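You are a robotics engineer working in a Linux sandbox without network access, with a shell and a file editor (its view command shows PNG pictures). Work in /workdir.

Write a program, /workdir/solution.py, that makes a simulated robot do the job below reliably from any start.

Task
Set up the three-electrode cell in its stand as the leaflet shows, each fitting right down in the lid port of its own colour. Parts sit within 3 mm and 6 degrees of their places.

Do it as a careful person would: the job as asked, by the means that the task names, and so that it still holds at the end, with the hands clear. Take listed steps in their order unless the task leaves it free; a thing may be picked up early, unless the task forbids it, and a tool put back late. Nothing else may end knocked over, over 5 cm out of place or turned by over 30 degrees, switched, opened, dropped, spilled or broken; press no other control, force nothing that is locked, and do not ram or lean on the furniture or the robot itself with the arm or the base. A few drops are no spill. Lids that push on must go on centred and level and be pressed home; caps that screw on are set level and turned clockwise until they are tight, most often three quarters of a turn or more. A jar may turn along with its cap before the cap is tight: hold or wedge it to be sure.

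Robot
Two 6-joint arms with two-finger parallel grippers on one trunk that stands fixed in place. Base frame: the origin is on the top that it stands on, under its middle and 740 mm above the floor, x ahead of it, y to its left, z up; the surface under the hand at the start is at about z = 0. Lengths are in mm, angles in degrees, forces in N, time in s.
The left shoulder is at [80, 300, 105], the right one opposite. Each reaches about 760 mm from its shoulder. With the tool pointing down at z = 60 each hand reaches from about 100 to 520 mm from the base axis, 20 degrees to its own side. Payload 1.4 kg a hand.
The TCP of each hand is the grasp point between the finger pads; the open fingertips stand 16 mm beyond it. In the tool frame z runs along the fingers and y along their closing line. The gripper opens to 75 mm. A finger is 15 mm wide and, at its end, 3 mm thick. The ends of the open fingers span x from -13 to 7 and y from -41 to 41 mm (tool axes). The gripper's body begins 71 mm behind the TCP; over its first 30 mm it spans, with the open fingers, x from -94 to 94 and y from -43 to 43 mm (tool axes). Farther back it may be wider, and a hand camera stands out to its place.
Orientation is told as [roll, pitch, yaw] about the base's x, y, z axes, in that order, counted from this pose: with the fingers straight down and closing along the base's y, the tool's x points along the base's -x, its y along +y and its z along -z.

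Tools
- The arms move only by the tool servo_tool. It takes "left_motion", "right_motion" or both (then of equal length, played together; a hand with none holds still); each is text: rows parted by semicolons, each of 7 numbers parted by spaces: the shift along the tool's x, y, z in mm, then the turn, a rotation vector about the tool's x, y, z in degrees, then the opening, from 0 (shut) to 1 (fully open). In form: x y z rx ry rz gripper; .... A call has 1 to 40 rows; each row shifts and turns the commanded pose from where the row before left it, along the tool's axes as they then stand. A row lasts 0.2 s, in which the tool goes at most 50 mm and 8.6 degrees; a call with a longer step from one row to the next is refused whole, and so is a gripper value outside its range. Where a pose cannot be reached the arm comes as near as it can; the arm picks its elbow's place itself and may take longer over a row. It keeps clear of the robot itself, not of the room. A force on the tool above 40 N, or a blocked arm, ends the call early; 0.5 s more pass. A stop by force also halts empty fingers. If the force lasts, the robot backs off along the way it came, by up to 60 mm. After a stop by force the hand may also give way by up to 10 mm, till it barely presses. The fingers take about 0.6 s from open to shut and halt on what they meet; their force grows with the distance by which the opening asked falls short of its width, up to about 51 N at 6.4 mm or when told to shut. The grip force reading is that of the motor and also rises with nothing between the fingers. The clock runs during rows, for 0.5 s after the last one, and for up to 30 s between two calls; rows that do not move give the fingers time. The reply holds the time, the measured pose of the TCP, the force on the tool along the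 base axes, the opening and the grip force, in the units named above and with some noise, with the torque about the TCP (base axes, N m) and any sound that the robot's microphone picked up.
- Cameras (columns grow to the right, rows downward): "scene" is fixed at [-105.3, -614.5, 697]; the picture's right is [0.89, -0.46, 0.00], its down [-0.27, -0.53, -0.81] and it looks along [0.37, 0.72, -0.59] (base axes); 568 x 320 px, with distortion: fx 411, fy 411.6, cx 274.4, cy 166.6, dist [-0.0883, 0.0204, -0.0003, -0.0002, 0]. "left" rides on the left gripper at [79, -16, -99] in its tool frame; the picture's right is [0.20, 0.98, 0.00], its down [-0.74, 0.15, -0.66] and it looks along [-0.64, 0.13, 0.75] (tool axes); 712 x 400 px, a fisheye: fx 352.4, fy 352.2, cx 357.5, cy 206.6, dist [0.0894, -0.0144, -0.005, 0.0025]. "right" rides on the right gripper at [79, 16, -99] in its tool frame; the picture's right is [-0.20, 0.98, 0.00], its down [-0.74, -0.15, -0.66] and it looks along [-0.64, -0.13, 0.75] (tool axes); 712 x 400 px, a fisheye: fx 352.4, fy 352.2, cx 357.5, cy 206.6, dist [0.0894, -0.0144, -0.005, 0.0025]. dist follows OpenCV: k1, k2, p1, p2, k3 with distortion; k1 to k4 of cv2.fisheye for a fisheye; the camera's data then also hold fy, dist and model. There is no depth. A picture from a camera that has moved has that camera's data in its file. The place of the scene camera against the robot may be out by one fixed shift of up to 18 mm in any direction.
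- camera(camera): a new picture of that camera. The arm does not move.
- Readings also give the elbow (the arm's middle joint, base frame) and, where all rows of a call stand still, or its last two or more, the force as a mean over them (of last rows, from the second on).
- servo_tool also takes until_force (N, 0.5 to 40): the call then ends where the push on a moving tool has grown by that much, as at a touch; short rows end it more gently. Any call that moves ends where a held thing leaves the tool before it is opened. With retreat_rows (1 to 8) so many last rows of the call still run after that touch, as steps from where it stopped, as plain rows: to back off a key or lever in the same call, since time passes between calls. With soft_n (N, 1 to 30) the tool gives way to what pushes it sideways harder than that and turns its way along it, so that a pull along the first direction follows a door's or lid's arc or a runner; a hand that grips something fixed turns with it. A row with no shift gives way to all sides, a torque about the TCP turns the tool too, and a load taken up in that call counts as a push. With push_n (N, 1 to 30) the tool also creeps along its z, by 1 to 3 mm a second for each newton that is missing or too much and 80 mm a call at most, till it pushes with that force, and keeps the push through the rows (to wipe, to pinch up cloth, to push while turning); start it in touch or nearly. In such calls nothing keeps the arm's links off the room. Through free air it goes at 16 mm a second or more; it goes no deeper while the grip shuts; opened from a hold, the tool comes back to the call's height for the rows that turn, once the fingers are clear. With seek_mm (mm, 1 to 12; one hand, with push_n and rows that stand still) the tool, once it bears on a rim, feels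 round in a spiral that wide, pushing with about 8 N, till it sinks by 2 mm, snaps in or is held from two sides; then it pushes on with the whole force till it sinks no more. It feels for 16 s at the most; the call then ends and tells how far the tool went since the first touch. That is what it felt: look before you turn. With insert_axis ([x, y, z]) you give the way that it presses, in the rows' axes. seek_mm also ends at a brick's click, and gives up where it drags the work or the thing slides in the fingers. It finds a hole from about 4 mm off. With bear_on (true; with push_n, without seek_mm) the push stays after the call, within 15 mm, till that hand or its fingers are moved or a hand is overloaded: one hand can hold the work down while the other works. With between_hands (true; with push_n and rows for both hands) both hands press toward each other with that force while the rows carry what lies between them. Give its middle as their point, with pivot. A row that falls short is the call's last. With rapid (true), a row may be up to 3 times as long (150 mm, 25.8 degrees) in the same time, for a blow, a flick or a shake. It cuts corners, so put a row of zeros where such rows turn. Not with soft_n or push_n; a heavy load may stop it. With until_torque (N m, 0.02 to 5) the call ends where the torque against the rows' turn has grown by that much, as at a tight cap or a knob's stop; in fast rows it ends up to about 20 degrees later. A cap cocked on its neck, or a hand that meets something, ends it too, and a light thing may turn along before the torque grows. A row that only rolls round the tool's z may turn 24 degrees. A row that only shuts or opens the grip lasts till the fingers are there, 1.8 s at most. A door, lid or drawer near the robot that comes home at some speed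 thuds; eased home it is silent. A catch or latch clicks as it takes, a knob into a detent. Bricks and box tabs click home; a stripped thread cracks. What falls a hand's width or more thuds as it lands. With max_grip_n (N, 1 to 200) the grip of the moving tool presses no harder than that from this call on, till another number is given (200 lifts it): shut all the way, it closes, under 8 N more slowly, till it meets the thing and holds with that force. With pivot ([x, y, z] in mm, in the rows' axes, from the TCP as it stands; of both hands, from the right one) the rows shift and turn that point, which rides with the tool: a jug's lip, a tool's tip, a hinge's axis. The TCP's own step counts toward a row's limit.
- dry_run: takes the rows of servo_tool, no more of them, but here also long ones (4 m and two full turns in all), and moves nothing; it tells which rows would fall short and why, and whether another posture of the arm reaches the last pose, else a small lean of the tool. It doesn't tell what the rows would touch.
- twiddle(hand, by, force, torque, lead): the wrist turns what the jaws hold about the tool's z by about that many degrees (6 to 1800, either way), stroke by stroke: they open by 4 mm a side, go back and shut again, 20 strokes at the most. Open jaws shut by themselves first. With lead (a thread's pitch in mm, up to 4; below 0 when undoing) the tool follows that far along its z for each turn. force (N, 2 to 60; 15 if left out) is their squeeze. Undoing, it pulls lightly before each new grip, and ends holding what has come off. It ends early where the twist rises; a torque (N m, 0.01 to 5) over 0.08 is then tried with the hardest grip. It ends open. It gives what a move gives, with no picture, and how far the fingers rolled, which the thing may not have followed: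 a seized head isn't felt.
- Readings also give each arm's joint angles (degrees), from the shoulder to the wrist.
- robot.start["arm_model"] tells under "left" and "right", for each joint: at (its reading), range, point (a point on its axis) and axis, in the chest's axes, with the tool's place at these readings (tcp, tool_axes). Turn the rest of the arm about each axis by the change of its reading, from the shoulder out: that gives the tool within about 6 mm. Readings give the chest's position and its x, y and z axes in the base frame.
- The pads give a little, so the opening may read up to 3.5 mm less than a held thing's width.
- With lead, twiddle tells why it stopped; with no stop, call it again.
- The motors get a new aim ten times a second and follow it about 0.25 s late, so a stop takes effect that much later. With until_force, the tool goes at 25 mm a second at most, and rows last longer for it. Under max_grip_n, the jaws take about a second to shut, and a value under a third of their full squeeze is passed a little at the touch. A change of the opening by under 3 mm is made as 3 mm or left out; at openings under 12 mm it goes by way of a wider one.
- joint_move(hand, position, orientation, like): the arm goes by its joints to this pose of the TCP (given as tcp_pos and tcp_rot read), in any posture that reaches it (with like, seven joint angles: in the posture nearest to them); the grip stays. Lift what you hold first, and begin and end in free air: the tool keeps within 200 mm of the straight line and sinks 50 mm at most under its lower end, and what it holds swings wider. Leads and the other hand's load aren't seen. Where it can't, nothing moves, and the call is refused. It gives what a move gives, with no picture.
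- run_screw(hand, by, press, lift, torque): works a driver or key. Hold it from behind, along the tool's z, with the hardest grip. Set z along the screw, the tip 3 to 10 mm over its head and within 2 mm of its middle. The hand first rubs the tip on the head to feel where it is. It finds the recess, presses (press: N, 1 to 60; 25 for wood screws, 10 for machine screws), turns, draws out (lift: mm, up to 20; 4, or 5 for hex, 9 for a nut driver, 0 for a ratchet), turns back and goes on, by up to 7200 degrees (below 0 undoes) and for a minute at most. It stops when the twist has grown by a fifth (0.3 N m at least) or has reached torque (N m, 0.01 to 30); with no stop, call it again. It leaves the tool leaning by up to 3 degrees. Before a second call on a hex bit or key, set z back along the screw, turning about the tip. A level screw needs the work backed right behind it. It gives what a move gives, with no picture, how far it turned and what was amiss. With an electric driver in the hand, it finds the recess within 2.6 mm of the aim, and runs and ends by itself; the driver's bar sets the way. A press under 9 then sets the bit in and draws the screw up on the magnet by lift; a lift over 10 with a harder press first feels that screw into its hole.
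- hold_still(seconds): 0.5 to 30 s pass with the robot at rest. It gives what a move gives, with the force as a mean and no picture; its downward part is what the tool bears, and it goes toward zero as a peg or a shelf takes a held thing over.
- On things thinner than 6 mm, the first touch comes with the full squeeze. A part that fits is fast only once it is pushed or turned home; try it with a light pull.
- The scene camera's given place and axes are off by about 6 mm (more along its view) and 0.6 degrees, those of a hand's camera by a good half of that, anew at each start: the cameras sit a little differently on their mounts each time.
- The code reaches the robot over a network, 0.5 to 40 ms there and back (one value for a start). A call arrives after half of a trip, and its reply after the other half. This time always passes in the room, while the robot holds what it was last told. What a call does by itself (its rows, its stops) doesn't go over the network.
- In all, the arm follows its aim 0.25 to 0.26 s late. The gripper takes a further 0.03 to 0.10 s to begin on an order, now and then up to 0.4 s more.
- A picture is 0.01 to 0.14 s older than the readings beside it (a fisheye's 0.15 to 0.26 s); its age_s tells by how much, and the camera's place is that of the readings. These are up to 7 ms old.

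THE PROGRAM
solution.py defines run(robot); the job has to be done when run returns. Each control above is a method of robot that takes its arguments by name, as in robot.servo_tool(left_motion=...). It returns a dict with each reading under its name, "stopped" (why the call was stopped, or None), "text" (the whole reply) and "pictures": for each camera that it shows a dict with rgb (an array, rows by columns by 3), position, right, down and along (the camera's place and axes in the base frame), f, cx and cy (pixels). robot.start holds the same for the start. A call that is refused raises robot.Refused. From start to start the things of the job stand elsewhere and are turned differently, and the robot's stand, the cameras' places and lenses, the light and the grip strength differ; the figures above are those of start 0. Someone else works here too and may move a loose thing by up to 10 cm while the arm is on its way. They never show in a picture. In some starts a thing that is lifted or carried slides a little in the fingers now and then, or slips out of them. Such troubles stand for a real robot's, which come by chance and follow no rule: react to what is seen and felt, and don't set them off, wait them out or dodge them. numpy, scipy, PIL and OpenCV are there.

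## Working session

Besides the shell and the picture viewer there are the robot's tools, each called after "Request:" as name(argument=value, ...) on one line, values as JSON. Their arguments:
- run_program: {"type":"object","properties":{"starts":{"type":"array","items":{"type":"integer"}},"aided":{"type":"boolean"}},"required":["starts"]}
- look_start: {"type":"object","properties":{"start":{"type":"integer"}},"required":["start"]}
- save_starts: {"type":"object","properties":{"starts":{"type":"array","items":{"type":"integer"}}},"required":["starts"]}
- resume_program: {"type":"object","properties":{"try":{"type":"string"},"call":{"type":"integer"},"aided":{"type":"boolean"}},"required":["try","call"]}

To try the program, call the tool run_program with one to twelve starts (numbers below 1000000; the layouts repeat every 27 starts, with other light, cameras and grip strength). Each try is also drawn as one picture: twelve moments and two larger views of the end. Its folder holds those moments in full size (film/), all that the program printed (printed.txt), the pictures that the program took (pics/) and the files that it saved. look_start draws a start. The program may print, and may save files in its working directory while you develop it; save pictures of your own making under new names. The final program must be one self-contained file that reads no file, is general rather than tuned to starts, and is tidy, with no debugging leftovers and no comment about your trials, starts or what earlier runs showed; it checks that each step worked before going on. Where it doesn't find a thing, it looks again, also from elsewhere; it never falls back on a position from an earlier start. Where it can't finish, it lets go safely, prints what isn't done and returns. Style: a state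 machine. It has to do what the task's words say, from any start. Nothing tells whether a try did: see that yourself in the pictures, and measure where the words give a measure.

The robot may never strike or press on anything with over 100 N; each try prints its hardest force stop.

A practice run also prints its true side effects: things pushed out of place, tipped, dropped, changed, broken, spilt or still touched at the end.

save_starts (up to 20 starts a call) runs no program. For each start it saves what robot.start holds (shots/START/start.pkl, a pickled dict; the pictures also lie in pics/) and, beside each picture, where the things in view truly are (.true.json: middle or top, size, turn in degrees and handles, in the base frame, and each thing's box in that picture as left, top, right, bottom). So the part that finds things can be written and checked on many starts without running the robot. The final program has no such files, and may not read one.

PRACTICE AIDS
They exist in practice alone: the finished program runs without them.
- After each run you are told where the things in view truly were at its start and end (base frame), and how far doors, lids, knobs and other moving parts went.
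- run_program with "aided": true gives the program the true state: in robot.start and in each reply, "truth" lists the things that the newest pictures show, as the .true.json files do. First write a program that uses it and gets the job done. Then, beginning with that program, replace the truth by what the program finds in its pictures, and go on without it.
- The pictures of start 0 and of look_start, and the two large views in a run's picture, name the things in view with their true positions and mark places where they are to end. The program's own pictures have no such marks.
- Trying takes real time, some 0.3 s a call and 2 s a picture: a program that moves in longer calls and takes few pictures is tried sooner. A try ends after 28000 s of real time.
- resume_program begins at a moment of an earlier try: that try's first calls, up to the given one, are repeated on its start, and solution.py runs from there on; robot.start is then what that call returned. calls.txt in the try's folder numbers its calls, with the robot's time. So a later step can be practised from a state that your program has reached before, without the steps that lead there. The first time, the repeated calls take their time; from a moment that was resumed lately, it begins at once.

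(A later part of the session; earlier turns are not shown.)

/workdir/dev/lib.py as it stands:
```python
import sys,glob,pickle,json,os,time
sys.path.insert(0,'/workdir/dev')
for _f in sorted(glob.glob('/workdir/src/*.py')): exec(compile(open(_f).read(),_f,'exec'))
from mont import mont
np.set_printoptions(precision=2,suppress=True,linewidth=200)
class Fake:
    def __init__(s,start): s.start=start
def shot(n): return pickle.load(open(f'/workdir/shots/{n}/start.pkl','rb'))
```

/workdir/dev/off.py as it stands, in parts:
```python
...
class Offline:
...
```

```bash
cd /workdir; cat src/70_plan.py dev/x_log.py dev/build.py dev/off.py dev/ed.py; ls; ls runs 2>/dev/null | tail -30
```

```text
# ---------------------------------------------------------------- choosing grips and viewpoints

class Part:
    """How a part is handled: what it goes into, where, and how deep; its grips, best first, each as a height on its
    axis and that point's x and z in the tool frame; its width there, the jaws' openings for taking it and for letting
    go, their force, and the tilt of the hand that suits it."""

    def __init__(self, parent, seat, depth, grips, width, openings, force, tilt):
        self.parent, self.seat, self.depth, self.grips = parent, shift(seat), depth, grips
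        self.width, self.openings, self.force, self.tilt = width, openings, force, tilt


PARTS = dict(cell=Part("stand", (0, 0, 15.2), 19.8, [(46, -1, 0)], 57, (OPEN, OPEN), 25, 22),
             lid=Part("cell", (0, 0, 59.9), 9.4, [(14.5, -1, 10)], 59, (OPEN, OPEN), 35, 20),
             black=Part("lid", (*PORTS["black"], LID_TOP), SHAFT["black"], [(10, 1, 11)], 12, (26, 22), 40, 20),
             **{name: Part("lid", (*PORTS[name], LID_TOP), SHAFT[name],
                           [(HEAD_TOP[name] - 9, -1, 10), (HEAD_TOP[name] - 7, 4, 13)], 12, (26, 19), 40, 20)
                for name in list(PORTS)[1:]})


def stand_off(name):
    """How far the open hand must rise from its grip to be well clear of the part."""
    return SHAPES[name].blocks[-1][-1] - PARTS[name].grips[0][0] + 38


def tip_of(name):
    """The middle of the end of a part that goes in first, in the part's frame."""
    return np.array([0, 0, -SHAFT.get(name, 0)], float)


def balls_of(name):
    if name in PORTS:
        top = HEAD_TOP[name]
        return np.array([(0, 0, z, 3) for z in np.arange(3 - SHAFT[name], top + 6, 6)] + [(0, 0, z, 6) for z in (6, top - 6)], float)
    _, _, _, r, top = SHAPES[name].blocks[0]
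    points = np.vstack([circle(r - 6, z, 10) for z in np.linspace(6, top - 6, 3 if top > 30 else 2)])
    return np.c_[points, np.full(len(points), 6)]


class Planner:
    """Works out free postures and ways from the model."""

    def __init__(self, robot, model, eyes):
        self.robot, self.model, self.eyes, self.things = robot, model, eyes, model.things
        self.areas = []

    def open_up(self, a, b):
        """Lets the hands go low between two places."""
        (x, y), way = (a[:2] + b[:2]) / 2, b[:2] - a[:2]
        self.areas = [(x, y, np.arctan2(way[1], way[0]), norm(way) / 2, 0, 190, 999)]

    def body(self, arm, width=None, load=None):
        """The balls that ride with an arm's tool, with those of the thing it holds or of a load (name, pose)."""
        balls = [arm.hand_balls(arm.width if width is None else width)]
        held = [(n, inv(arm.hand()) @ self.model.pose(self.things[n])) for n in self.model.children(arm)]
        for name, M in held if load is None else load:
            b = balls_of(name)
            balls.append(np.c_[apply(M, b[:, :3]), b[:, 3]])
        return np.vstack(balls)

    def room(self, arm, body=None, others=None, but=None, floor=None):
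        """The room around an arm, with the other arm in the given postures, without the thing but, and with the
        things of the floor apart."""
        blocks = self.model.blocks([t for t in self.things.values() if t is not but and t not in (floor or [])])
        if self.things["leaflet"].local is None:
            blocks.append((740, 0, 0, 300, 900, 0, 300))
        balls = [np.c_[arm.other.balls(arm.other.true_frames(q), self.body(arm.other))]
                 for q in ([arm.other.q] if others is None else others)]
        return Room(arm, blocks, np.vstack([np.zeros((0, 4))] + balls), self.body(arm) if body is None else body,
                    self.areas, floor and self.model.blocks(filter(None, floor)))

    def rate(self, arm, name, hands, in_hand, under, opening):
        """How good each of the hand's poses is for taking a part out of its place or putting it there, and how far
        above it the part is clear."""
        part, thing = PARTS[name], self.things[name]
        rises = max(part.depth + RUN_UP + 8, stand_off(name)) + np.arange(0, 100, 20)
        poses = shift(np.outer(np.r_[0, rises[0] / 2, rises], UP)) @ hands[:, None]
        merit, rise = np.full(len(hands), -np.inf), np.zeros(len(hands))
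        ok = arm.spare(arm.ik(poses[:, :3])).min(1) > -3
        q = arm.solve(poses[ok])
        spare = np.minimum.accumulate(arm.spare(q), 1)[:, 2:]
        ok[ok], q, spare = spare[:, 0] > 2, q[spare[:, 0] > 2], spare[spare[:, 0] > 2]
        if ok.any():
            empty = self.room(arm, self.body(arm, opening, []), [], thing, [under])
            laden = self.room(arm, self.body(arm, part.width, [(name, in_hand)]), [], thing)
            clear = np.where(spare > 2, laden.clearance(q[:, 2:].reshape(-1, 6)).reshape(len(q), -1), -99)
            top = np.arange(len(q)), np.argmax(np.minimum(clear, 22), 1)
            gap = np.minimum(empty.clearance(q[:, 0]), np.minimum.accumulate(clear, 1)[top] + 3)
            ease = 0.3 * np.minimum(spare[top], 12) - np.abs(q[:, 0, 4:]) @ [0.04, 0.02] / RAD
            ease -= 0.02 * np.maximum(norm(hands[ok, :3, 3] - arm.base) - 420, 0)
            if under is thing.parent:
                points = apply(hands[ok] @ in_hand, circle(part.width / 2, part.grips[0][0] - 4, 4)).reshape(-1, 3)
                eyes = np.repeat((hands[ok] @ arm.mount)[:, :3, 3] + stand_off(name) * UP, 4, 0)
                ease -= 12 * (1 - self.eyes.unhidden(eyes, points, thing).reshape(-1, 4).mean(1))
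            merit[ok] = np.where(gap > 1.5, 1.5 * np.minimum(gap, 10) + 0.6 * np.minimum(clear[top], 22) + ease, -np.inf)
            rise[ok] = rises[top[1]]
        return merit, rise

    def grip(self, name, seat):
        """The best arm for a part, the part's pose in its hand, the height of the grip, and how far to lift it."""
        part, thing, best = PARTS[name], self.things[name], (-np.inf,)
        W, yaws = self.model.pose(thing), turn(2, np.arange(0, 360, 8) * RAD)
        options = [(0.15 * abs(tilt - part.tilt) + 4 * k, tilt, *grip)
                   for tilt in range(-4, 61, 8) for k, grip in enumerate(part.grips)]
        for cost, tilt, height, x, z in sorted(options):
            for arm in self.model.arms:
                if best[0] > 58 - cost:
                    break
                holds = shift([x, 0, z]) @ inv(yaws @ hand_pose([0, 0, height], 0, tilt * RAD))
                put, _ = self.rate(arm, name, seat @ inv(holds), holds[0], self.things[part.parent], part.openings[1])
                if put.max() + 32 - cost > best[0]:
                    take, rise = self.rate(arm, name, W @ inv(holds), holds[0], thing.parent, part.openings[0])
                    merit = take + (put if name == "lid" else put.max()) - cost
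                    k = np.argmax(merit)
                    best = max(best, (merit[k], arm, holds[k], height, rise[k]), key=lambda option: option[0])
        if not np.isfinite(best[0]):
            raise Trouble("no hand can carry the %s to its place" % name)
        return best[1:]

    def setting(self, arm, name, seat):
        """The best way to turn a held part over its seat, and from how far above to come."""
        part, yaws = PARTS[name], turn(2, np.arange(0, 1 if name == "lid" else 360, 4) * RAD)
        hold = inv(arm.hand()) @ self.model.pose(self.things[name])
        merit, rise = self.rate(arm, name, seat @ yaws @ inv(hold), hold, self.things[part.parent], part.openings[1])
        if not np.isfinite(merit.max()):
            raise Trouble("the %s cannot be brought to its place as it is held" % name)
        return yaws[np.argmax(merit)], rise[np.argmax(merit)]

    def viewpoints(self, arm, room, targets, distance, elevation):
        """Random free postures in which the camera is aimed near one of the targets, with the camera's poses."""
        n = 6000
        target = targets[RNG.integers(0, len(targets), n)]
        away = target - arm.base
        eye = (shift(target) @ turn(2, np.arctan2(away[:, 1], away[:, 0]) + RNG.normal(0, 55 * RAD, n))
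               @ turn(1, (90 + RNG.uniform(*elevation, n)) * RAD) @ shift(np.outer(-RNG.uniform(*distance, n), UP))
               @ turn(2, (90 + RNG.uniform(-130, 130, n)) * RAD)
               @ turn(0, RNG.uniform(-22, 22, n) * RAD) @ turn(1, RNG.uniform(-38, 38, n) * RAD))
        hands = eye @ inv(arm.lens_seat())
        q = arm.solve(hands[arm.spare(arm.ik(hands)) > 0][:900])
        q = q[arm.spare(q) > 4]
        q = q[room.clearance(q) > 28]
        return q, arm.hand(q) @ arm.lens_seat()

    def lens(self, arm):
        return Lens(self.robot.start["pictures"][arm.side], arm)

    def overviews(self, arm, weights):
        """Postures for looking over the table, best first, with how much of the weighted places each one shows."""
        spots = self.eyes.spots
        targets = spots[RNG.choice(len(spots), 200, p=weights / weights.sum())]
        q, eyes = self.viewpoints(arm, self.room(arm), targets, (260, 480), (35, 85))
        worth = self.lens(arm).shows(eyes, spots, 35, 520) @ weights / (1 + effort(q - arm.q) / 6)
        return [(worth[k], q[k]) for k in np.argsort(-worth)[:5]]

    def closeups(self, arm, postures, points, spread, but):
        """Postures, best first, that show the points past the other arm, which will be in the given postures, and do
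        most to pin down a place that has the covariance spread."""
        q, eyes = self.viewpoints(arm, self.room(arm, others=postures), points.mean(0)[None], (130, 400), (15, 50))
        shown = self.lens(arm).shows(eyes, points, 20, 480).all(1)
        q, eyes = q[shown], eyes[shown, :3, 3]
        sight = points[0] - eyes
        across = np.eye(3) - unit(sight)[:, :, None] * unit(sight)[:, None]
        after = np.linalg.inv(np.linalg.inv(spread) + across / (0.0013 * norm(sight)[:, None, None]) ** 2)
        cost = np.sqrt(after[:, 0, 0] + after[:, 1, 1]) + 0.0015 * norm(sight) + 0.08 * effort(q - arm.q)
        eyes, points = np.repeat(eyes, len(points), 0), np.tile(points, (len(q), 1))
        hidden = arm.other.hides(postures[1], points, eyes) | ~self.eyes.unhidden(eyes, points, but)
        return q[np.argsort(cost + 3 * hidden.reshape(len(q), -1).mean(1))[:5]] if len(q) else q


import pickle, time, traceback, io, builtins
RESUME = None
np.set_printoptions(suppress=True)
TRUE = {'cell stand':'stand','cell lid':'lid','glass cell':'cell','electrode holder':'rack','port stopper':'black','gas tube':'yellow','counter electrode':'red','reference electrode':'blue','working electrode':'green'}
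class Tap:
    def __init__(s, robot):
        s.robot, s.start, s.log, s.truth, s.base, s.spent = robot, robot.start, [], {}, 0, {}
    def __getattr__(s, name):
        def call(**kw):
            t = time.time(); r = getattr(s.robot, name)(**kw); s.spent[name] = s.spent.get(name, 0) + time.time() - t; s.log.append((name, kw, r)); n = s.base + len(s.log)
            if r.get('stopped'): print('   STOP', n, r['stopped'])
            for w in ('thud', 'click', 'crack', 'sound', 'hear', 'out of reach'):
                if w in r.get('text', ''): print('   TEXT', n, [l for l in r['text'].split('\n') if w in l]); break
            for t in r.get('truth') or []:
                o = s.truth.get(t['name']); s.truth[t['name']] = t
                if o and t['name'] in TRUE and TRUE[t['name']] != s.job.name and norm(np.subtract(o['centre'], t['centre'])) > 1.8: print('   TRUTH moved', n, t['name'], o['centre'], t['centre'], t['tilt'])
                if name != 'camera' and TRUE.get(t['name'], 0) == s.job.name: note('      truth', t['centre'], t['yaw'], t['tilt'])
            return r
        return call
def freeze(job, state):
    class P(pickle.Pickler):
        def persistent_id(s, o):
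            if isinstance(o, Tap): return 'tap'
            if isinstance(o, type) and globals().get(o.__name__) is o: return 'cls:' + o.__name__
            if isinstance(o, Shape): return 'shape:' + [k for k, v in SHAPES.items() if v is o][0]
    f = io.BytesIO(); P(f).dump((job, state, RNG.bit_generator.state)); return f.getvalue()
def thaw(data, tap):
    class U(pickle.Unpickler):
        def persistent_load(s, k): return tap if k == 'tap' else globals()[k[4:]] if k[:4] == 'cls:' else SHAPES[k[6:]]
    job, state, RNG.bit_generator.state = U(io.BytesIO(data)).load()
    for arm in job.arms: arm.error = job.model.x[arm.slot]
    return job, state
def run(robot, resume=None):
    tap = Tap(robot); t0 = time.time(); log = []; snaps = []; resume = resume or RESUME
    def note(*w):
        log.append(' '.join(map(str, (tap.base + len(tap.log),) + w)))
        if w[0] == '--': snaps.append((tap.base + len(tap.log), w[1], freeze(tap.job, w[1])))
    globals()['note'] = note; globals()['print'] = lambda *w: (note(*w), builtins.print(*w))[0]
    look = Eyes.look
    def spy(self, arm):
        seen = look(self, arm); note('   look', arm.side[0], ' '.join(n[:3] + '-+'[int(v)] for n, v in seen.items())); return seen
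    Eyes.look = spy
    try:
        if resume:
            tap.start, _, old = pickle.load(open('/workdir/runs/%s/log.pkl' % resume[0], 'rb'))
            tap.base, _, data = [s for s in old if s[0] == resume[1]][0]
            tap.job, state = thaw(data, tap); tap.job.run(getattr(tap.job, resume[2] if len(resume) > 2 else state))
        else:
            tap.job = Job(tap); tap.job.run(tap.job.survey)
    except Exception:
        print(traceback.format_exc()[-900:])
    Eyes.look = look
    print('todo', tap.job.todo, 'calls', len(tap.log), 'pics', sum(c[0] == 'camera' for c in tap.log), 'real %.0f cpu %.0f' % (time.time() - t0, time.process_time()), {k[:3]: round(v) for k, v in tap.spent.items()})
    if type(robot).__name__ != 'Offline':
        open('notes.txt', 'w').write('\n'.join(log) + '\n'); pickle.dump((tap.start, (tap.base, tap.log), snaps), open('log.pkl', 'wb'))
    else: robot.notes = log
    return tap.job
import sys,glob,re
def source(dev):
    s=''.join(open(f).read() for f in sorted(glob.glob('/workdir/src/*.py')))
    if dev: return s+open('/workdir/dev/x_log.py').read()
    s=''.join(l for l in s.splitlines(True) if '#DEV' not in l)
    return re.sub(r'\n{4,}','\n\n\n',s)
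if __name__=='__main__':
    a=sys.argv[1:]
    s=source(a[:1]!=['final'])
    if len(a)>1: s=s.replace('RESUME = None','RESUME = %r'%((a[0],int(a[1]),*a[2:]),))
    open('/workdir/solution.py','w').write(s)
from replay import *
exec(open('/workdir/dev/x_log.py').read())
class Done(BaseException): pass
class Offline:
    def __init__(s, name, call, stop=10**9):
        s.start,(base,s.log),s.snaps=pickle.load(open(glob.glob('/workdir/runs/%s*/log.pkl'%name)[0],'rb')); s.k=call-base; s.base=base; s.stop=stop
    def __getattr__(s,name):
        def call(**kw):
            if s.k+s.base>=s.stop or s.k>=len(s.log): raise Done
            n,k,r=s.log[s.k]; s.k+=1
            if n!=name: print('mismatch',s.k+s.base,n,name); raise Done
            return r
        return call
def job_at(name,call,stop=None):
    """job as it was after call `stop` (just before the next call), replayed from the last snapshot at or before `call`"""
    r=Offline(name,0); c,state,data=[s for s in r.snaps if s[0]<=call][-1]
    r.k=c-r.base; r.stop=call if stop is None else stop
    tap=Tap(r); tap.base=c; tap.job,state=thaw(data,tap); globals()['note']=lambda *w: stop and print(r.k+r.base,*w)
    try: tap.job.run(getattr(tap.job,state))
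    except Done: pass
    return tap.job,r
def show(name,calls,names=None,s=3,size=(500,400),out='/tmp/m.png',cols=3):
    """fits of the pictures taken at these calls"""
    ims=[];labs=[]
    for c in calls:
        j,r=job_at(name,c-1); r.stop=c; side=r.log[r.k][1]['camera']; arm=[a for a in j.arms if a.side==side][0]
        fits=[]; old=Eyes.fit
        def fit(self,view,thing,M,spread):
            f=old(self,view,thing,M,spread); fits.append((view,thing,f)); return f
        Eyes.fit=fit; seen=j.eyes.look(arm); Eyes.fit=old
        v=View(r.log[r.k-1][2]['pictures'][side],arm); im=draw(v,np.eye(4),np.zeros((0,10)),s=s)
        print(c,side[0],' | '.join('%s %.2f n%d sh%.2f su%.0f'%(t.name[:3],f.support,f.count,f.share,f.surprise) for _,t,f in fits if f.count>5))
        for n,f in {t.name:f for _,t,f in fits}.items():
            if hasattr(f,'good'): draw(v,f.M,f.E,f.good,s,im)
        t=j.things[names or j.name]; M=inv(j.model.eye(arm))@j.model.pose(t)
        ims.append(crop(v,im,M,[0,0,0 if t.name in PORTS else 15],*size,s)); labs.append(str(c)+side[0])
    mont(ims,out,cols,1,labs); return j
def sub(f,a,b):
    import glob
    f=glob.glob('/workdir/src/%s*'%f)[0] if f[0].isdigit() else '/workdir/'+f
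    s=open(f).read(); assert s.count(a)==1,(f,a,s.count(a)); open(f,'w').write(s.replace(a,b))
def between(f,a,b,new):
    import glob
    f=glob.glob('/workdir/src/%s*'%f)[0] if f[0].isdigit() else '/workdir/'+f
    s=open(f).read(); assert s.count(a)==1,(f,a,s.count(a)); i=s.index(a); j=s.index(b,i+1) if b else len(s); open(f,'w').write(s[:i]+new+s[j:])
dev
pics
runs
shots
solution.py
src
start0
002_start1
004_start0
005_start0
006_start0
007_start0
008_start15
008_start18
008_start2
009_start13
009_start18
009_start2
009_start20
010_start18
010_start20
011_start20
012_start20
013_start0
014_start0
015_start0
016_start16
016_start18
016_start2
016_start20
```

```bash
cd /workdir/runs; grep -v "truth\|look" 016_start2/notes.txt | cut -c1-170 | head -150
```

```text
0 -- survey None
18 -- choose None
18 left tilt 20 rise 62
18 -- approach cell
22 -- grasp cell
23    TEXT 23 ["left hand out of reach, approached as far as the arm can: row 9 (row 9: the arm would meet the robot's body; short by 8.0 mm and 2.0 degrees)"]
23 grip miss [ 4.9  1.6 16.6]
25    TEXT 25 ["left hand out of reach, approached as far as the arm can: row 6 (row 6: the arm would meet the robot's body; short by 4.0 mm and 0.0 degrees)"]
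25 grip miss [ 5.5  2.5 13.9]
26    TEXT 26 ["left hand out of reach, approached as far as the arm can: row 1 (row 1: the arm would meet the robot's body; short by 5.0 mm and 4.0 degrees)"]
26 grip miss [ 5.5  2.5 13.9]
27    TEXT 27 ["left hand out of reach, approached as far as the arm can: row 1 (row 1: the arm would meet the robot's body; short by 5.0 mm and 4.0 degrees)"]
27 grip miss [ 5.5  2.6 13.8]
28    TEXT 28 ["left hand out of reach, approached as far as the arm can: row 1 (row 1: the arm would meet the robot's body; short by 5.0 mm and 3.0 degrees)"]
29 width 56.4 24.4
29 -- lift cell
30 -- carry cell
34 -- align cell
37 offset [ 3.3  -0.9  28.49] [0.12 0.12 0.14] lean 0.4
39    stroke [ 0.54  0.52 23.74] lean 0.2
40 offset [ 0.5   0.61 23.66] [0.22 0.31 0.22] lean 0.2
40 -- enter cell
42 entered [ 0.85  0.45 11.8 ] [-1.3  0.5 -1.1]
43 seen [ 0.68  0.39 10.48] lean 0.2
43 -- lower cell
44 down [0.9  0.22 0.53] [-2.3  0.4 -1.6]
45 seen [0.61 0.12 0.8 ] lean 0.2 lid 46.9
45 -- release cell
47 -- check cell
49 sits [True, True] [0.3  0.63 0.3 ] [0.19 0.23 0.16] lean 0.4 lid 35.3
49 -- choose cell
49 label -39.74025610301579
49 left tilt 20 rise 44
49 -- approach lid
53 -- grasp lid
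54 grip miss [-0.7  2.5 -0. ]
56 grip miss [-0.   1.2  1.1]
57 width 58.3 31.3
57 -- lift lid
58 -- carry lid
62 -- align lid
65 offset [-1.38  1.71 14.54] [0.18 0.18 0.15] lean 0.8
67    stroke [-0.23  0.86 12.56] lean 0.5
69    stroke [ 0.08 -0.76 13.4 ] lean 0.4
71    stroke [-0.02 -0.43 12.04] lean 0.5
72 offset [-0.3  -1.07 12.42] [0.28 0.26 0.24] lean 0.4
74    stroke [-0.26  0.62 13.52] lean 0.3
75 offset [-0.11  0.46 13.51] [0.32 0.29 0.27] lean 0.3
75 -- enter lid
77 entered [1.77 0.48 9.76] [1.8 0.1 6.2]
78 seen [2.21 0.29 9.51] lean 0.3
78 Setback: the lid did not go in.
78 -- recover lid
79 -- carry lid
83 -- align lid
86 offset [-0.78  0.22 15.12] [0.13 0.14 0.12] lean 0.4
88    stroke [ 0.67 -0.43 10.6 ] lean 0.3
90    stroke [-0.16  0.02 12.93] lean 0.1
91 offset [-0.38 -0.06 12.65] [0.25 0.23 0.2 ] lean 0.1
91 -- enter lid
93 entered [-0.28 -0.08  2.27] [ 0.7 -0.7 -1.8]
94 seen [-0.22 -0.12  2.36] lean 0.2
94 -- lower lid
95 down [-0.64  0.57  0.27] [-0.5  0.1 -1.9]
96 seen [-0.74  0.38  0.42] lean 0.3 lid 0.0
96 -- release lid
98 -- check lid
100 sits [True, True] [-0.3  -0.02 -0.8 ] [0.26 0.25 0.2 ] lean 0.6 lid 0.1
100 -- choose lid
100 left tilt 20 rise 63
100 -- approach black
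105 -- grasp black
106 grip miss [ 0.3  0.3 -1.8]
107 width 11.1 36.1
107 -- lift black
108 -- carry black
112 -- align black
115 offset [ 0.54  0.05 20.4 ] [0.15 0.09 0.12] lean 0.7
117    stroke [-0.22  0.35 22.04] lean 0.1
118 offset [-0.24 -0.08 22.05] [0.44 0.12 0.19] lean 0.1
118 -- enter black
120 entered [-0.39  0.44 11.43] [-1.2  0.9 -0.5]
121 seen [-1.09  0.02  8.86] lean 0.3
121 -- lower black
122 down [-0.14 -0.5  -1.4 ] [ 0.3 -0.8  0.2]
123 seen [-0.83 -0.65 -1.43] lean 0.6 lid 1.5
123 -- release black
125 -- check black
127 sits [True, True] [ 0.14 -0.42 -1.58] [0.57 0.33 0.19] lean 2.1 lid 1.6
127 -- choose black
127 left tilt 28 rise 88
127 -- approach yellow
132 -- grasp yellow
133 grip miss [-0.3  1.  -3.6]
135 grip miss [1.  0.7 3.8]
137 grip miss [1.6 0.4 3.1]
139 grip miss [ 1.  -0.3  2.1]
142 width 11.3 35.4
142 -- lift yellow
143 -- carry yellow
147 -- align yellow
150 offset [ 0.01 -0.71 68.59] [0.23 0.13 0.19] lean 0.4
152    stroke [ 0.77 -1.1  66.8 ] lean 0.4
154    stroke [ 0.4  -0.58 68.29] lean 0.8
155 offset [ 0.38 -0.64 68.44] [0.6  0.49 0.45] lean 0.8
155 -- enter yellow
157 entered [-0.2  -0.08 55.12] [-0.4  0.  -1. ]
158 seen [ 0.28 -1.08 55.19] lean 1.0
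158 -- lower yellow
159    TRUTH moved 159 port stopper [243.0, 171.0, 94.0] [242.0, 169.0, 94.0] 0
159 down [ 0.    0.94 14.02] [-0.9  1.1 -0.5]
160 down [-0.19  1.02  0.24] [-1.7  0.6 -0.9]
161 seen [-1.03  1.6  -0.44] lean 0.3 lid 0.8
161 -- release yellow
163 -- check yellow
165 sits [True, True] [-0.77  0.33  0.51] [0.38 0.33 0.11] lean 0.5 lid 0.7
165 -- choose yellow
165 left tilt 28 rise 88
165 -- approach red
168 -- grasp red
169 grip miss [ 1.8  0.3 -0.6]
170 width 11.1 35.1
170 -- lift red
171 -- carry red
175 -- align red
178 offset [-0.44  4.15 65.46] [0.14 0.47 0.18] lean 0.5
180    stroke [ 0.86  1.22 64.78] lean 0.2
182    stroke [ 0.52  1.42 65.81] lean 0.3
184    stroke [ 0.28  0.52 65.72] lean 0.1
185 offset [-0.37  1.12 66.  ] [0.13 0.42 0.16] lean 0.2
187    stroke [ 0.45 -0.41 65.72] lean 0.2
188 offset [ 0.73 -0.22 65.66] [0.12 0.41 0.15] lean 0.3
188 -- enter red
190    TRUTH moved 190 cell lid [229.0, 158.0, 85.0] [232.0, 156.0, 86.0] 2
190    TRUTH moved 190 port stopper [242.0, 169.0, 94.0] [245.0, 167.0, 95.0] 2
190    TRUTH moved 190 gas tube [216.0, 146.0, 83.0] [218.0, 145.0, 84.0] 2
190 entered [-1.61 -0.86 63.73] [-1.4  3.4  4.9]
191 seen [ 1.47  0.68 64.26] lean 4.0
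191 Setback: the red did not go in.
191 -- recover red
192    TRUTH moved 192 cell lid [232.0, 156.0, 86.0] [230.0, 158.0, 85.0] 0
192    TRUTH moved 192 port stopper [245.0, 167.0, 95.0] [243.0, 170.0, 94.0] 0
192    TRUTH moved 192 gas tube [218.0, 145.0, 84.0] [217.0, 147.0, 83.0] 0
192 -- carry red
196 -- align red
199 offset [ 0.11 -0.42 66.23] [0.15 0.31 0.26] lean 0.5
201    stroke [ 0.45 -1.13 63.89] lean 0.3
203    stroke [-0.1  -0.91 65.52] lean 0.3
205    stroke [ 0.2  -0.55 64.95] lean 0.3
206 offset [ 0.09 -1.22 64.61] [0.15 0.41 0.27] lean 0.2
```

```bash
cd /workdir/runs; for s in 18 20; do echo == $s; grep -v "truth\|look\|stroke" 016_start$s/notes.txt | cut -c1-150 | grep -n -B6 -A3 "Setback"; done
```

```text
== 18
112-152 grip miss [1.3 1.8 2.8]
113-154 grip miss [1.9 0.8 1.5]
114-156 grip miss [ 0.3 -0.3  0.5]
115-157 width 11.4 34.5
116-157 -- lift blue
117-158 -- carry blue
118:158 Setback: no free way for the right arm.
119-158 -- recover blue
120-159 -- carry blue
121-164 -- align blue
--
138-187 -- grasp green
139-188 grip miss [-0.4  1.6 -1.3]
140-190 grip miss [-1.   0.  -1.2]
141-191 width 11.2 33.8
142-191 -- lift green
143-192 -- carry green
144:192 Setback: no free way for the right arm.
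145-192 -- recover green
146-193 -- carry green
147-198 -- align green
== 20
106-167 down [-0.41 -0.81 12.41] [-1.3  0.5 -0.3]
107-168 down [-0.92 -0.64  0.02] [0.9 0.3 0.7]
108-169 seen [-0.39 -0.27  0.72] lean 0.2 lid -2.7
109-169 -- release red
110-171 -- check red
111-173 sits [True, True] [1.4  4.75 2.67] [0.29 0.58 0.44] lean 4.3 lid -2.7
112:173 Setback: the red does not sit right.
113-173 -- recover red
114-175 -- choose red
115-175 left tilt 28 rise 128
--
148-217 offset [ 0.85  0.52 64.49] [0.66 0.31 0.4 ] lean 0.4
149-219 offset [ 2.68  1.2  63.47] [0.28 0.21 0.18] lean 0.4
150-222 offset [ 0.6  -0.26 62.01] [0.29 0.38 0.23] lean 0.6
151-222 -- enter blue
152-224 entered [-0.92  5.14 61.48] [1.6 2.6 4. ]
153-225 seen [-0.05  3.63 62.41] lean 0.8
154:225 Setback: the blue did not go in.
155-225 -- recover blue
156-226 -- carry blue
157-230 -- align blue
```

```bash
cd /workdir/runs; awk '$1>=158 && $1<=232' 016_start20/notes.txt | cut -c1-150
```

```text
158       truth [244.0, 198.0, 158.0] -14.0 1
158    stroke [ 0.76  0.02 68.18] lean 0.7
159       truth [243.0, 193.0, 172.0] -15.0 1
160       truth [243.0, 199.0, 158.0] -14.0 0
160    stroke [-0.69  0.3  68.05] lean 0.6
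161       truth [242.0, 193.0, 173.0] -16.0 1
162       truth [243.0, 198.0, 157.0] -14.0 1
162    stroke [-0.45  0.14 67.18] lean 0.7
163    look r sta+ lid+ cel+ bla+ yel+ red+
163 offset [-0.41  0.07 67.34] [0.18 0.45 0.27] lean 0.9
163 -- enter red
164       truth [244.0, 196.0, 173.0] -13.0 1
165       truth [244.0, 198.0, 143.0] -14.0 0
165 entered [-0.03  0.12 53.62] [-1.  -0.5  0.5]
166    look r sta+ lid+ bla+ yel+ red+
166 seen [ 0.05 -0.08 53.52] lean 0.1
166 -- lower red
167       truth [244.0, 198.0, 102.0] -14.0 0
167 down [-0.41 -0.81 12.41] [-1.3  0.5 -0.3]
168       truth [244.0, 199.0, 90.0] -13.0 0
168 down [-0.92 -0.64  0.02] [0.9 0.3 0.7]
169    look r sta+ lid+ bla- yel+ red+
169 seen [-0.39 -0.27  0.72] lean 0.2 lid -2.7
169 -- release red
170       truth [244.0, 199.0, 90.0] -13.0 0
171       truth [244.0, 199.0, 90.0] -13.0 0
171 -- check red
172    look l lid+ bla+ yel+ red+
173    look r sta+ lid+ bla+ yel+ red+
173 sits [True, True] [1.4  4.75 2.67] [0.29 0.58 0.44] lean 4.3 lid -2.7
173 Setback: the red does not sit right.
173 -- recover red
174       truth [244.0, 199.0, 90.0] -13.0 0
175       truth [244.0, 199.0, 90.0] -13.0 0
175 -- choose red
175 left tilt 28 rise 128
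175 -- approach red
176       truth [244.0, 199.0, 90.0] -13.0 0
177    look l lid+ bla+ yel+ red+
177 -- grasp red
178       truth [244.0, 199.0, 90.0] -13.0 0
178 grip miss [1.7 0.9 0.2]
179       truth [243.0, 199.0, 90.0] -13.0 1
179 width 11.1 36.0
179 -- lift red
180    TRUTH moved 180 cell lid [255.0, 186.0, 85.0] [257.0, 185.0, 85.0] 0
180    TRUTH moved 180 gas tube [268.0, 198.0, 83.0] [270.0, 197.0, 83.0] 0
180       truth [244.0, 198.0, 218.0] -14.0 1
180 -- carry red
181       truth [243.0, 199.0, 197.0] -10.0 2
182    look l yel- red+
183       truth [243.0, 199.0, 197.0] -10.0 2
184    look r sta+ lid+ gre+ rac+ cel+ bla+ yel+ red+
184 -- align red
185       truth [247.0, 199.0, 159.0] -9.0 0
186    look r sta+ lid+ gre+ rac+ cel+ bla+ yel+ red+
186 offset [ 1.11 -0.44 69.81] [0.15 0.96 0.33] lean 0.5
187       truth [247.0, 199.0, 159.0] -9.0 0
188    look r sta+ lid+ bla+ yel+ red+ gre+
188 offset [ 1.06  1.52 69.37] [0.12 0.54 0.26] lean 0.6
189       truth [247.0, 200.0, 159.0] -9.0 0
190    look r lid+ cel+ bla+ yel+ red+
191       truth [243.0, 195.0, 174.0] -11.0 1
192       truth [245.0, 198.0, 157.0] -10.0 1
192    stroke [-0.09  0.45 66.89] lean 0.4
193    look r lid+ cel+ bla+ yel+ red+
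193 offset [-0.29  0.2  66.71] [0.31 0.38 0.2 ] lean 0.3
193 -- enter red
194       truth [245.0, 198.0, 173.0] -10.0 1
195       truth [245.0, 198.0, 143.0] -10.0 1
195 entered [ 0.01 -0.   52.31] [ 0.4 -1.3  1.2]
196    look r lid+ cel+ bla+ yel+ red+
196 seen [ 0.63  0.13 52.36] lean 0.6
196 -- lower red
197       truth [244.0, 199.0, 102.0] -10.0 0
197 down [-0.44 -0.69 11.87] [1. 0. 1.]
198       truth [244.0, 198.0, 91.0] -10.0 0
198 down [ 0.1  -1.26  0.64] [ 0. -1.  0.]
199    look r lid+ cel+ bla+ yel+ red+
199 seen [ 0.28 -0.24  1.03] lean 0.2 lid -2.8
199 -- release red
200       truth [244.0, 198.0, 90.0] -10.0 0
201       truth [244.0, 198.0, 90.0] -10.0 0
201 -- check red
202    look l lid+ gre+ rac+ bla+ yel+ red+
203    look r lid+ cel+ bla+ yel+ red+
203 sits [True, True] [0.36 0.25 0.32] [0.34 0.29 0.13] lean 0.4 lid -2.9
203 -- choose red
203 right tilt 44 rise 88
203 -- approach blue
204       truth [300.0, -211.0, 80.0] -54.0 0
205    look r gre+ blu+ rac+
205 -- grasp blue
206       truth [300.0, -211.0, 80.0] -54.0 0
206 grip miss [ 0.  -2.2 -0.2]
207       truth [300.0, -211.0, 80.0] -54.0 0
208       truth [300.0, -211.0, 80.0] -54.0 0
208 grip miss [1.4 0.4 1.3]
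209       truth [300.0, -211.0, 80.0] -54.0 1
209 width 11.3 36.4
209 -- lift blue
210       truth [299.0, -211.0, 164.0] -54.0 1
210 -- carry blue
211       truth [299.0, -211.0, 164.0] -54.0 1
212       truth [269.0, 171.0, 208.0] -10.0 0
213    look r blu+
214       truth [269.0, 171.0, 208.0] -10.0 0
215    look l sta+ lid+ cel+ bla+ yel+ red- blu+
215 -- align blue
216       truth [272.0, 172.0, 160.0] -10.0 1
217    look l sta+ lid+ cel+ bla+ yel+ red- blu+
217 offset [ 0.85  0.52 64.49] [0.66 0.31 0.4 ] lean 0.4
218       truth [272.0, 172.0, 160.0] -10.0 1
219    look l sta+ lid+ gre+ rac+ cel+ bla+ yel+ red+ blu+
219 offset [ 2.68  1.2  63.47] [0.28 0.21 0.18] lean 0.4
220       truth [275.0, 169.0, 186.0] -11.0 1
221       truth [269.0, 173.0, 159.0] -10.0 1
221    stroke [ 0.56  0.08 62.64] lean 0.5
222    look l sta+ lid+ gre+ rac+ cel+ bla+ yel+ red+ blu+
222 offset [ 0.6  -0.26 62.01] [0.29 0.38 0.23] lean 0.6
222 -- enter blue
223       truth [276.0, 169.0, 185.0] -11.0 1
224       truth [272.0, 175.0, 159.0] -10.0 1
224 entered [-0.92  5.14 61.48] [1.6 2.6 4. ]
225    look l sta+ lid+ gre+ rac+ cel+ bla+ yel+ red+ blu+
225 seen [-0.05  3.63 62.41] lean 0.8
225 Setback: the blue did not go in.
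225 -- recover blue
226       truth [271.0, 173.0, 186.0] -10.0 1
226 -- carry blue
227       truth [269.0, 174.0, 206.0] -9.0 1
228    look r blu+
229       truth [269.0, 174.0, 205.0] -9.0 1
230    look l sta+ lid+ cel+ bla+ yel+ red+ blu+
230 -- align blue
231       truth [269.0, 173.0, 159.0] -9.0 1
232    look l sta+ lid+ bla+ yel+ red+ blu+
232 offset [ 0.31 -1.86 62.55] [0.53 0.41 0.41] lean 0.9
```

```bash
cd /workdir/runs; awk '$1>=30 && $1<=100' 016_start2/notes.txt | grep "look\|truth\|--"| cut -c1-150; cat 016_start2/printed.txt | tail -5
```

```text
30       truth [231.0, 327.0, 88.0] -68.0 1
30 -- carry cell
31       truth [228.0, 160.0, 110.0] -121.0 1
32    look l sta+ gre+ blu+ red+ bla+ yel+ rac+ cel+
33       truth [228.0, 160.0, 110.0] -121.0 1
34    look r sta+ cel+
34 -- align cell
35       truth [232.0, 156.0, 77.0] -121.0 0
36    look r sta+ cel+
37    look l sta+ gre+ blu+ yel+ rac+ cel+
38       truth [230.0, 156.0, 93.0] -122.0 1
39       truth [231.0, 159.0, 72.0] -121.0 0
40    look r sta+ cel+
40 -- enter cell
41       truth [229.0, 155.0, 94.0] -122.0 1
42       truth [231.0, 159.0, 60.0] -121.0 0
43    look r sta+ cel+
43 -- lower cell
44       truth [231.0, 159.0, 50.0] -121.0 1
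45    look r sta+ cel+
45 -- release cell
46       truth [231.0, 159.0, 50.0] -121.0 0
47       truth [231.0, 159.0, 50.0] -121.0 0
47 -- check cell
48    look l gre+ blu+ red+ bla+ yel+ rac+ cel+
49    look r sta+ cel+
49 -- choose cell
49 -- approach lid
50       truth [366.0, 405.0, 10.0] -14.0 0
51    look l lid+
52       truth [366.0, 405.0, 10.0] -14.0 0
53    look l lid+
53 -- grasp lid
54       truth [366.0, 405.0, 10.0] -14.0 0
55       truth [366.0, 405.0, 10.0] -14.0 0
56       truth [366.0, 405.0, 10.0] -14.0 0
57       truth [367.0, 405.0, 10.0] -15.0 0
57 -- lift lid
58       truth [366.0, 405.0, 51.0] -15.0 1
58 -- carry lid
59       truth [230.0, 154.0, 132.0] 130.0 2
60    look l lid+ blu+ bla- yel+ rac+ cel+
61       truth [230.0, 154.0, 132.0] 130.0 2
62    look r sta+ lid+ gre+ red+ rac+ cel+
62 -- align lid
63       truth [231.0, 157.0, 100.0] 130.0 1
64    look r sta+ lid+ gre+ red+ rac+ cel+
65    look l sta+ lid+ bla+ rac+ cel+
66       truth [228.0, 156.0, 122.0] 129.0 2
67       truth [231.0, 159.0, 98.0] 130.0 0
68       truth [229.0, 156.0, 121.0] 130.0 1
69       truth [232.0, 160.0, 99.0] 131.0 0
70       truth [229.0, 156.0, 121.0] 130.0 2
71       truth [232.0, 160.0, 97.0] 131.0 0
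72    look r sta+ lid+ gre+ red+ rac+ cel+
73       truth [228.0, 156.0, 121.0] 129.0 1
74       truth [230.0, 159.0, 99.0] 130.0 1
75    look r sta+ lid+ gre+ red+ rac+ cel+
75 -- enter lid
76       truth [228.0, 156.0, 120.0] 129.0 1
77       truth [229.0, 160.0, 95.0] 131.0 0
78    look r sta+ lid+ gre+ red+ rac+ cel+
78 -- recover lid
79       truth [230.0, 160.0, 123.0] 131.0 0
79 -- carry lid
80       truth [231.0, 158.0, 128.0] 130.0 0
81    look l lid+ blu+ bla- yel+ rac+ cel+
82       truth [231.0, 158.0, 128.0] 130.0 0
83    look r sta+ lid+ gre+ red+ rac+ cel+
83 -- align lid
84       truth [231.0, 158.0, 101.0] 130.0 1
85    look r sta+ lid+ gre+ red+ rac+ cel+
86    look l sta+ lid+ bla+ rac+ cel+
87       truth [227.0, 155.0, 121.0] 129.0 1
88       truth [231.0, 160.0, 96.0] 131.0 0
89       truth [229.0, 157.0, 121.0] 130.0 1
90       truth [231.0, 159.0, 98.0] 130.0 0
91    look r sta+ lid+ gre+ red+ rac+ cel+
91 -- enter lid
92       truth [231.0, 160.0, 117.0] 130.0 0
93       truth [231.0, 159.0, 88.0] 130.0 0
94    look r sta+ lid+ gre+ red+ rac+ cel+
94 -- lower lid
95       truth [231.0, 159.0, 86.0] 131.0 1
96    look r sta+ lid+ gre+ red+ rac+
96 -- release lid
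97       truth [231.0, 159.0, 85.0] 131.0 0
98       truth [231.0, 159.0, 85.0] 131.0 0
98 -- check lid
99    look l lid+ gre+ blu+ bla- yel+ rac+
100    look r sta+ lid+ gre+ red+ rac+ cel+
100 -- choose lid
100 -- approach black
   TRUTH moved 192 cell lid [232.0, 156.0, 86.0] [230.0, 158.0, 85.0] 0
   TRUTH moved 192 port stopper [245.0, 167.0, 95.0] [243.0, 170.0, 94.0] 0
   TRUTH moved 192 gas tube [218.0, 145.0, 84.0] [217.0, 147.0, 83.0] 0
   TRUTH moved 222 gas tube [217.0, 147.0, 83.0] [215.0, 147.0, 83.0] 0
todo [] calls 312 pics 104 real 1499 cpu 79 {'ser': 1172, 'cam': 249}
```

```bash
cd /workdir/runs; awk '$1>=200' 016_start2/notes.txt | grep -v "look\|  truth"| cut -c1-150; cd ../dev; cat > t4.py <<'E'
from off import *
import sys
r=Offline(sys.argv[1],0)
last=None
for k,(n,kw,rep) in enumerate(r.log):
    for t in rep.get('truth') or []:
        if t['name']=='cell lid':
            if last!=t['yaw']: print(k+1+r.base,t['yaw'],t['centre'],end=' | ')
            last=t['yaw']
E
python3 t4.py 016_start2/../016_start2 2>&1 | tail -3; cat replay.py | head -30
```

```text
201    stroke [ 0.45 -1.13 63.89] lean 0.3
203    stroke [-0.1  -0.91 65.52] lean 0.3
205    stroke [ 0.2  -0.55 64.95] lean 0.3
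206 offset [ 0.09 -1.22 64.61] [0.15 0.41 0.27] lean 0.2
208    stroke [-0.24  1.7  65.72] lean 0.2
210    stroke [ 0.03  0.7  65.2 ] lean 0.3
211 offset [ 0.39  1.08 64.91] [0.16 0.48 0.3 ] lean 0.3
213    stroke [ 0.41  0.63 65.98] lean 0.1
215    stroke [-0.41 -0.63 65.81] lean 0.1
217    stroke [ 0.88 -0.15 66.15] lean 0.2
218 offset [ 0.74 -0.38 66.32] [0.16 0.54 0.31] lean 0.1
218 -- enter red
220 entered [-0.2  -0.2  53.25] [-1.2  0.9 -2.7]
221 seen [ 0.41  0.13 52.89] lean 0.6
221 -- lower red
222    TRUTH moved 222 gas tube [217.0, 147.0, 83.0] [215.0, 147.0, 83.0] 0
222 down [ 1.03  2.83 11.77] [ 1.  -1.  -0.9]
223 down [ 0.56  3.93 -0.02] [ 0.4  0.4 -0.6]
224 seen [0.79 1.69 0.12] lean 0.2 lid 13.3
225 down [ 0.53  2.15 12.5 ] [-0.4  0.5 -1.2]
226 down [0.22 2.41 0.11] [ 0.7 -0.8 -0.2]
227 seen [-0.1   0.2  -2.75] lean 0.6 lid 6.7
228 down [ 0.57  0.99 11.12] [-2.1 -2.  -0.3]
229 down [ 0.14  2.54 -2.11] [ 0.   0.8 -0.2]
230 seen [-0.13  1.04 -2.04] lean 0.1 lid 2.9
230 -- release red
232 -- check red
234 sits [True, True] [-0.18 -0.35  0.33] [0.33 0.36 0.19] lean 0.7 lid 3.1
234 -- choose red
234 left tilt 28 rise 88
234 -- approach blue
237 -- grasp blue
238 grip miss [-1.3  0.4 -7.7]
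240 grip miss [-0.8  0.3 -2.3]
242 grip miss [-0.3  0.4 -1.4]
243 width 11.3 33.4
243 -- lift blue
244 -- carry blue
248 -- align blue
250 offset [ 0.87 -4.1  73.35] [0.4  0.72 0.37] lean 2.1
252 offset [ 0.89 -3.78 73.43] [0.21 0.47 0.23] lean 2.0
256    stroke [-1.    0.45 67.85] lean 0.7
258    stroke [-0.68  0.72 67.22] lean 0.6
260    stroke [ 0.99 -0.95 66.41] lean 0.3
261 offset [ 1.3  -0.79 66.26] [0.21 0.45 0.28] lean 0.3
263    stroke [ 0.2   0.16 66.24] lean 0.3
264 offset [ 0.05  0.41 66.02] [0.19 0.44 0.28] lean 0.3
264 -- enter blue
266 entered [ 0.15 -0.22 53.21] [-1.2 -0.1 -0.8]
267 seen [-0.06  0.17 53.54] lean 0.4
267 -- lower blue
268 down [-0.1   0.62 12.63] [-2.7 -1.6  0.1]
269 down [-0.54 -0.06  0.22] [-0.2 -0.5 -0.5]
270 seen [-0.51  0.33  0.31] lean 0.4 lid 3.9
271 down [-0.03 -0.93 10.73] [-0.2 -0.3 -2.3]
272 down [-1.38 -0.91  0.6 ] [-1.3  1.4 -0.9]
273 seen [-0.91  0.76  0.32] lean 0.3 lid 2.3
273 -- release blue
275 -- check blue
277 sits [True, True] [-0.41 -0.88  0.47] [0.28 0.32 0.18] lean 0.6 lid 2.2
277 -- choose blue
277 left tilt 44 rise 88
277 -- approach green
280 -- grasp green
281 grip miss [ 1.7  0.4 -0.1]
282 width 11.3 32.6
282 -- lift green
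283 -- carry green
287 -- align green
289 offset [-1.09  2.84 67.94] [0.37 0.4  0.35] lean 0.5
291 offset [-1.2   2.87 68.37] [0.35 0.38 0.27] lean 0.6
295    stroke [-0.13  1.12 65.84] lean 0.1
297    stroke [ 0.08  0.79 66.24] lean 0.1
299    stroke [-0.18  0.89 65.57] lean 0.0
300 offset [ 0.06  0.85 65.48] [0.28 0.31 0.27] lean 0.1
300 -- enter green
302 entered [ 0.18 -0.44 53.28] [0.7 0.2 0.1]
303 seen [-0.56  0.15 53.08] lean 0.4
303 -- lower green
304 down [-0.48  0.34 11.79] [ 0.  -1.1 -0.6]
305 down [-0.52  0.9  -0.01] [-1.   0.1 -0.9]
306 seen [-0.24  0.37 -0.05] lean 0.2 lid 2.4
306 -- release green
308 -- check green
310 sits [True, True] [-0.24  0.36  0.47] [0.47 0.48 0.18] lean 0.3 lid 2.4
310 -- choose green
310 -- finish green
312 todo [] calls 312 pics 104 real 1499 cpu 79 {'ser': 1172, 'cam': 249}
1 -14.0 [366.0, 405.0, 10.0] | 57 -15.0 [367.0, 405.0, 10.0] | 59 130.0 [230.0, 154.0, 132.0] | 66 129.0 [228.0, 156.0, 122.0] | 67 130.0 [231.0, 159.0, 98.0] | 69 131.0 [232.0, 160.0, 99.0] | 70 130.0 [229.0, 156.0, 121.0] | 71 131.0 [232.0, 160.0, 97.0] | 73 129.0 [228.0, 156.0, 121.0] | 74 130.0 [230.0, 159.0, 99.0] | 76 129.0 [228.0, 156.0, 120.0] | 77 131.0 [229.0, 160.0, 95.0] | 80 130.0 [231.0, 158.0, 128.0] | 87 129.0 [227.0, 155.0, 121.0] | 88 131.0 [231.0, 160.0, 96.0] | 89 130.0 [229.0, 157.0, 121.0] | 95 131.0 [231.0, 159.0, 86.0] | 122 132.0 [230.0, 159.0, 85.0] | 159 131.0 [229.0, 158.0, 85.0] | 190 130.0 [232.0, 156.0, 86.0] | 222 128.0 [229.0, 158.0, 85.0] | 223 127.0 [229.0, 158.0, 85.0] | 225 125.0 [230.0, 158.0, 85.0] | 226 120.0 [230.0, 157.0, 85.0] | 228 118.0 [230.0, 157.0, 85.0] | 229 116.0 [230.0, 157.0, 85.0] | 269 115.0 [230.0, 158.0, 85.0] | 271 114.0 [231.0, 158.0, 85.0] | from lib import *
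NAMES={'cell stand':'stand','cell lid':'lid','glass cell':'cell','electrode holder':'rack','port stopper':'black','gas tube':'yellow','counter electrode':'red','reference electrode':'blue','working electrode':'green'}
def tpose(t): return upright(t['centre'][0],t['centre'][1],0,t['yaw']*RAD)
sig=lambda *s:np.diag((np.array(s)*UNITS)**2)
def draw(v,M,E,good=None,s=2,im=None):
    if im is None: im=cv2.resize(v.rgb.clip(0,255).astype(np.uint8)[:,:,::-1],None,fx=s,fy=s,interpolation=cv2.INTER_CUBIC)
    for k,p in enumerate(v.lens.pixel(apply(M,E[:,:3]))): cv2.circle(im,tuple(((p*s+(s-1)/2)*16).astype(int)),14,(0,255,0) if good is not None and good[k] else (255,0,255),-1,cv2.LINE_AA,4)
    return im
def crop(v,im,M,c,w,h,s):
    return cv2.getRectSubPix(im,(w,h),tuple((v.lens.pixel(apply(M,[c]))[0]*s).astype(float)))[::-1,::-1].copy()
def replay(run,stop=999,verbose=False,skip=lambda k,e:False):
    start,log,T1=pickle.load(open(f'/workdir/runs/{run}/log.pkl','rb'))
    A={s:Arm(Fake(start),s) for s in ('left','right')}; m=Model(list(A.values())); obs=[]
    T={NAMES[t['name']]:t for t in start['truth'] if t['name'] in NAMES}; T={**{NAMES[n]:t for n,t in T1.items() if n in NAMES},**T}
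    for n in ('stand','lid','cell','rack'): m.put(m.things[n],None,tpose(T[n]),sig(.5,.5,.1,.03,.03,.5))
    for n in SLOTS: m.put(m.things[n],m.things['rack'],shift([SLOTS[n],0,78]),sig(.4,.4,.2,.5,.5,.1))
    for s,a in A.items():
        v=View(start['pictures'][s],a,True); pr=lambda x:inv(a.lens_seat(x[...,a.slot])); F=Fit(v,fingers_shape(a.width),*m.expect(pr)); m.update(pr,F.M,F.information,F.pull)
    for k,e in enumerate(log[:stop]):
        a=A[e['side']]; a.read(e['reply'])
        if skip(k,e): continue
        m.age(); v=View(e['pic'],a); line=''
        for n,t in m.things.items():
            if n in ('rack','leaflet'): continue
            pr=lambda x:inv(m.eye(a,x))@m.pose(t,x); M,S=m.expect(pr)
            if not v.usable(v.lens.pixel(M[:3,3]+M[:3,2]*20)) and n!='rack': continue
            C=m.eye(a)
            def sight(X,C=C,t=t):
                h=np.zeros(len(X),bool)
                for o in m.things.values():
```

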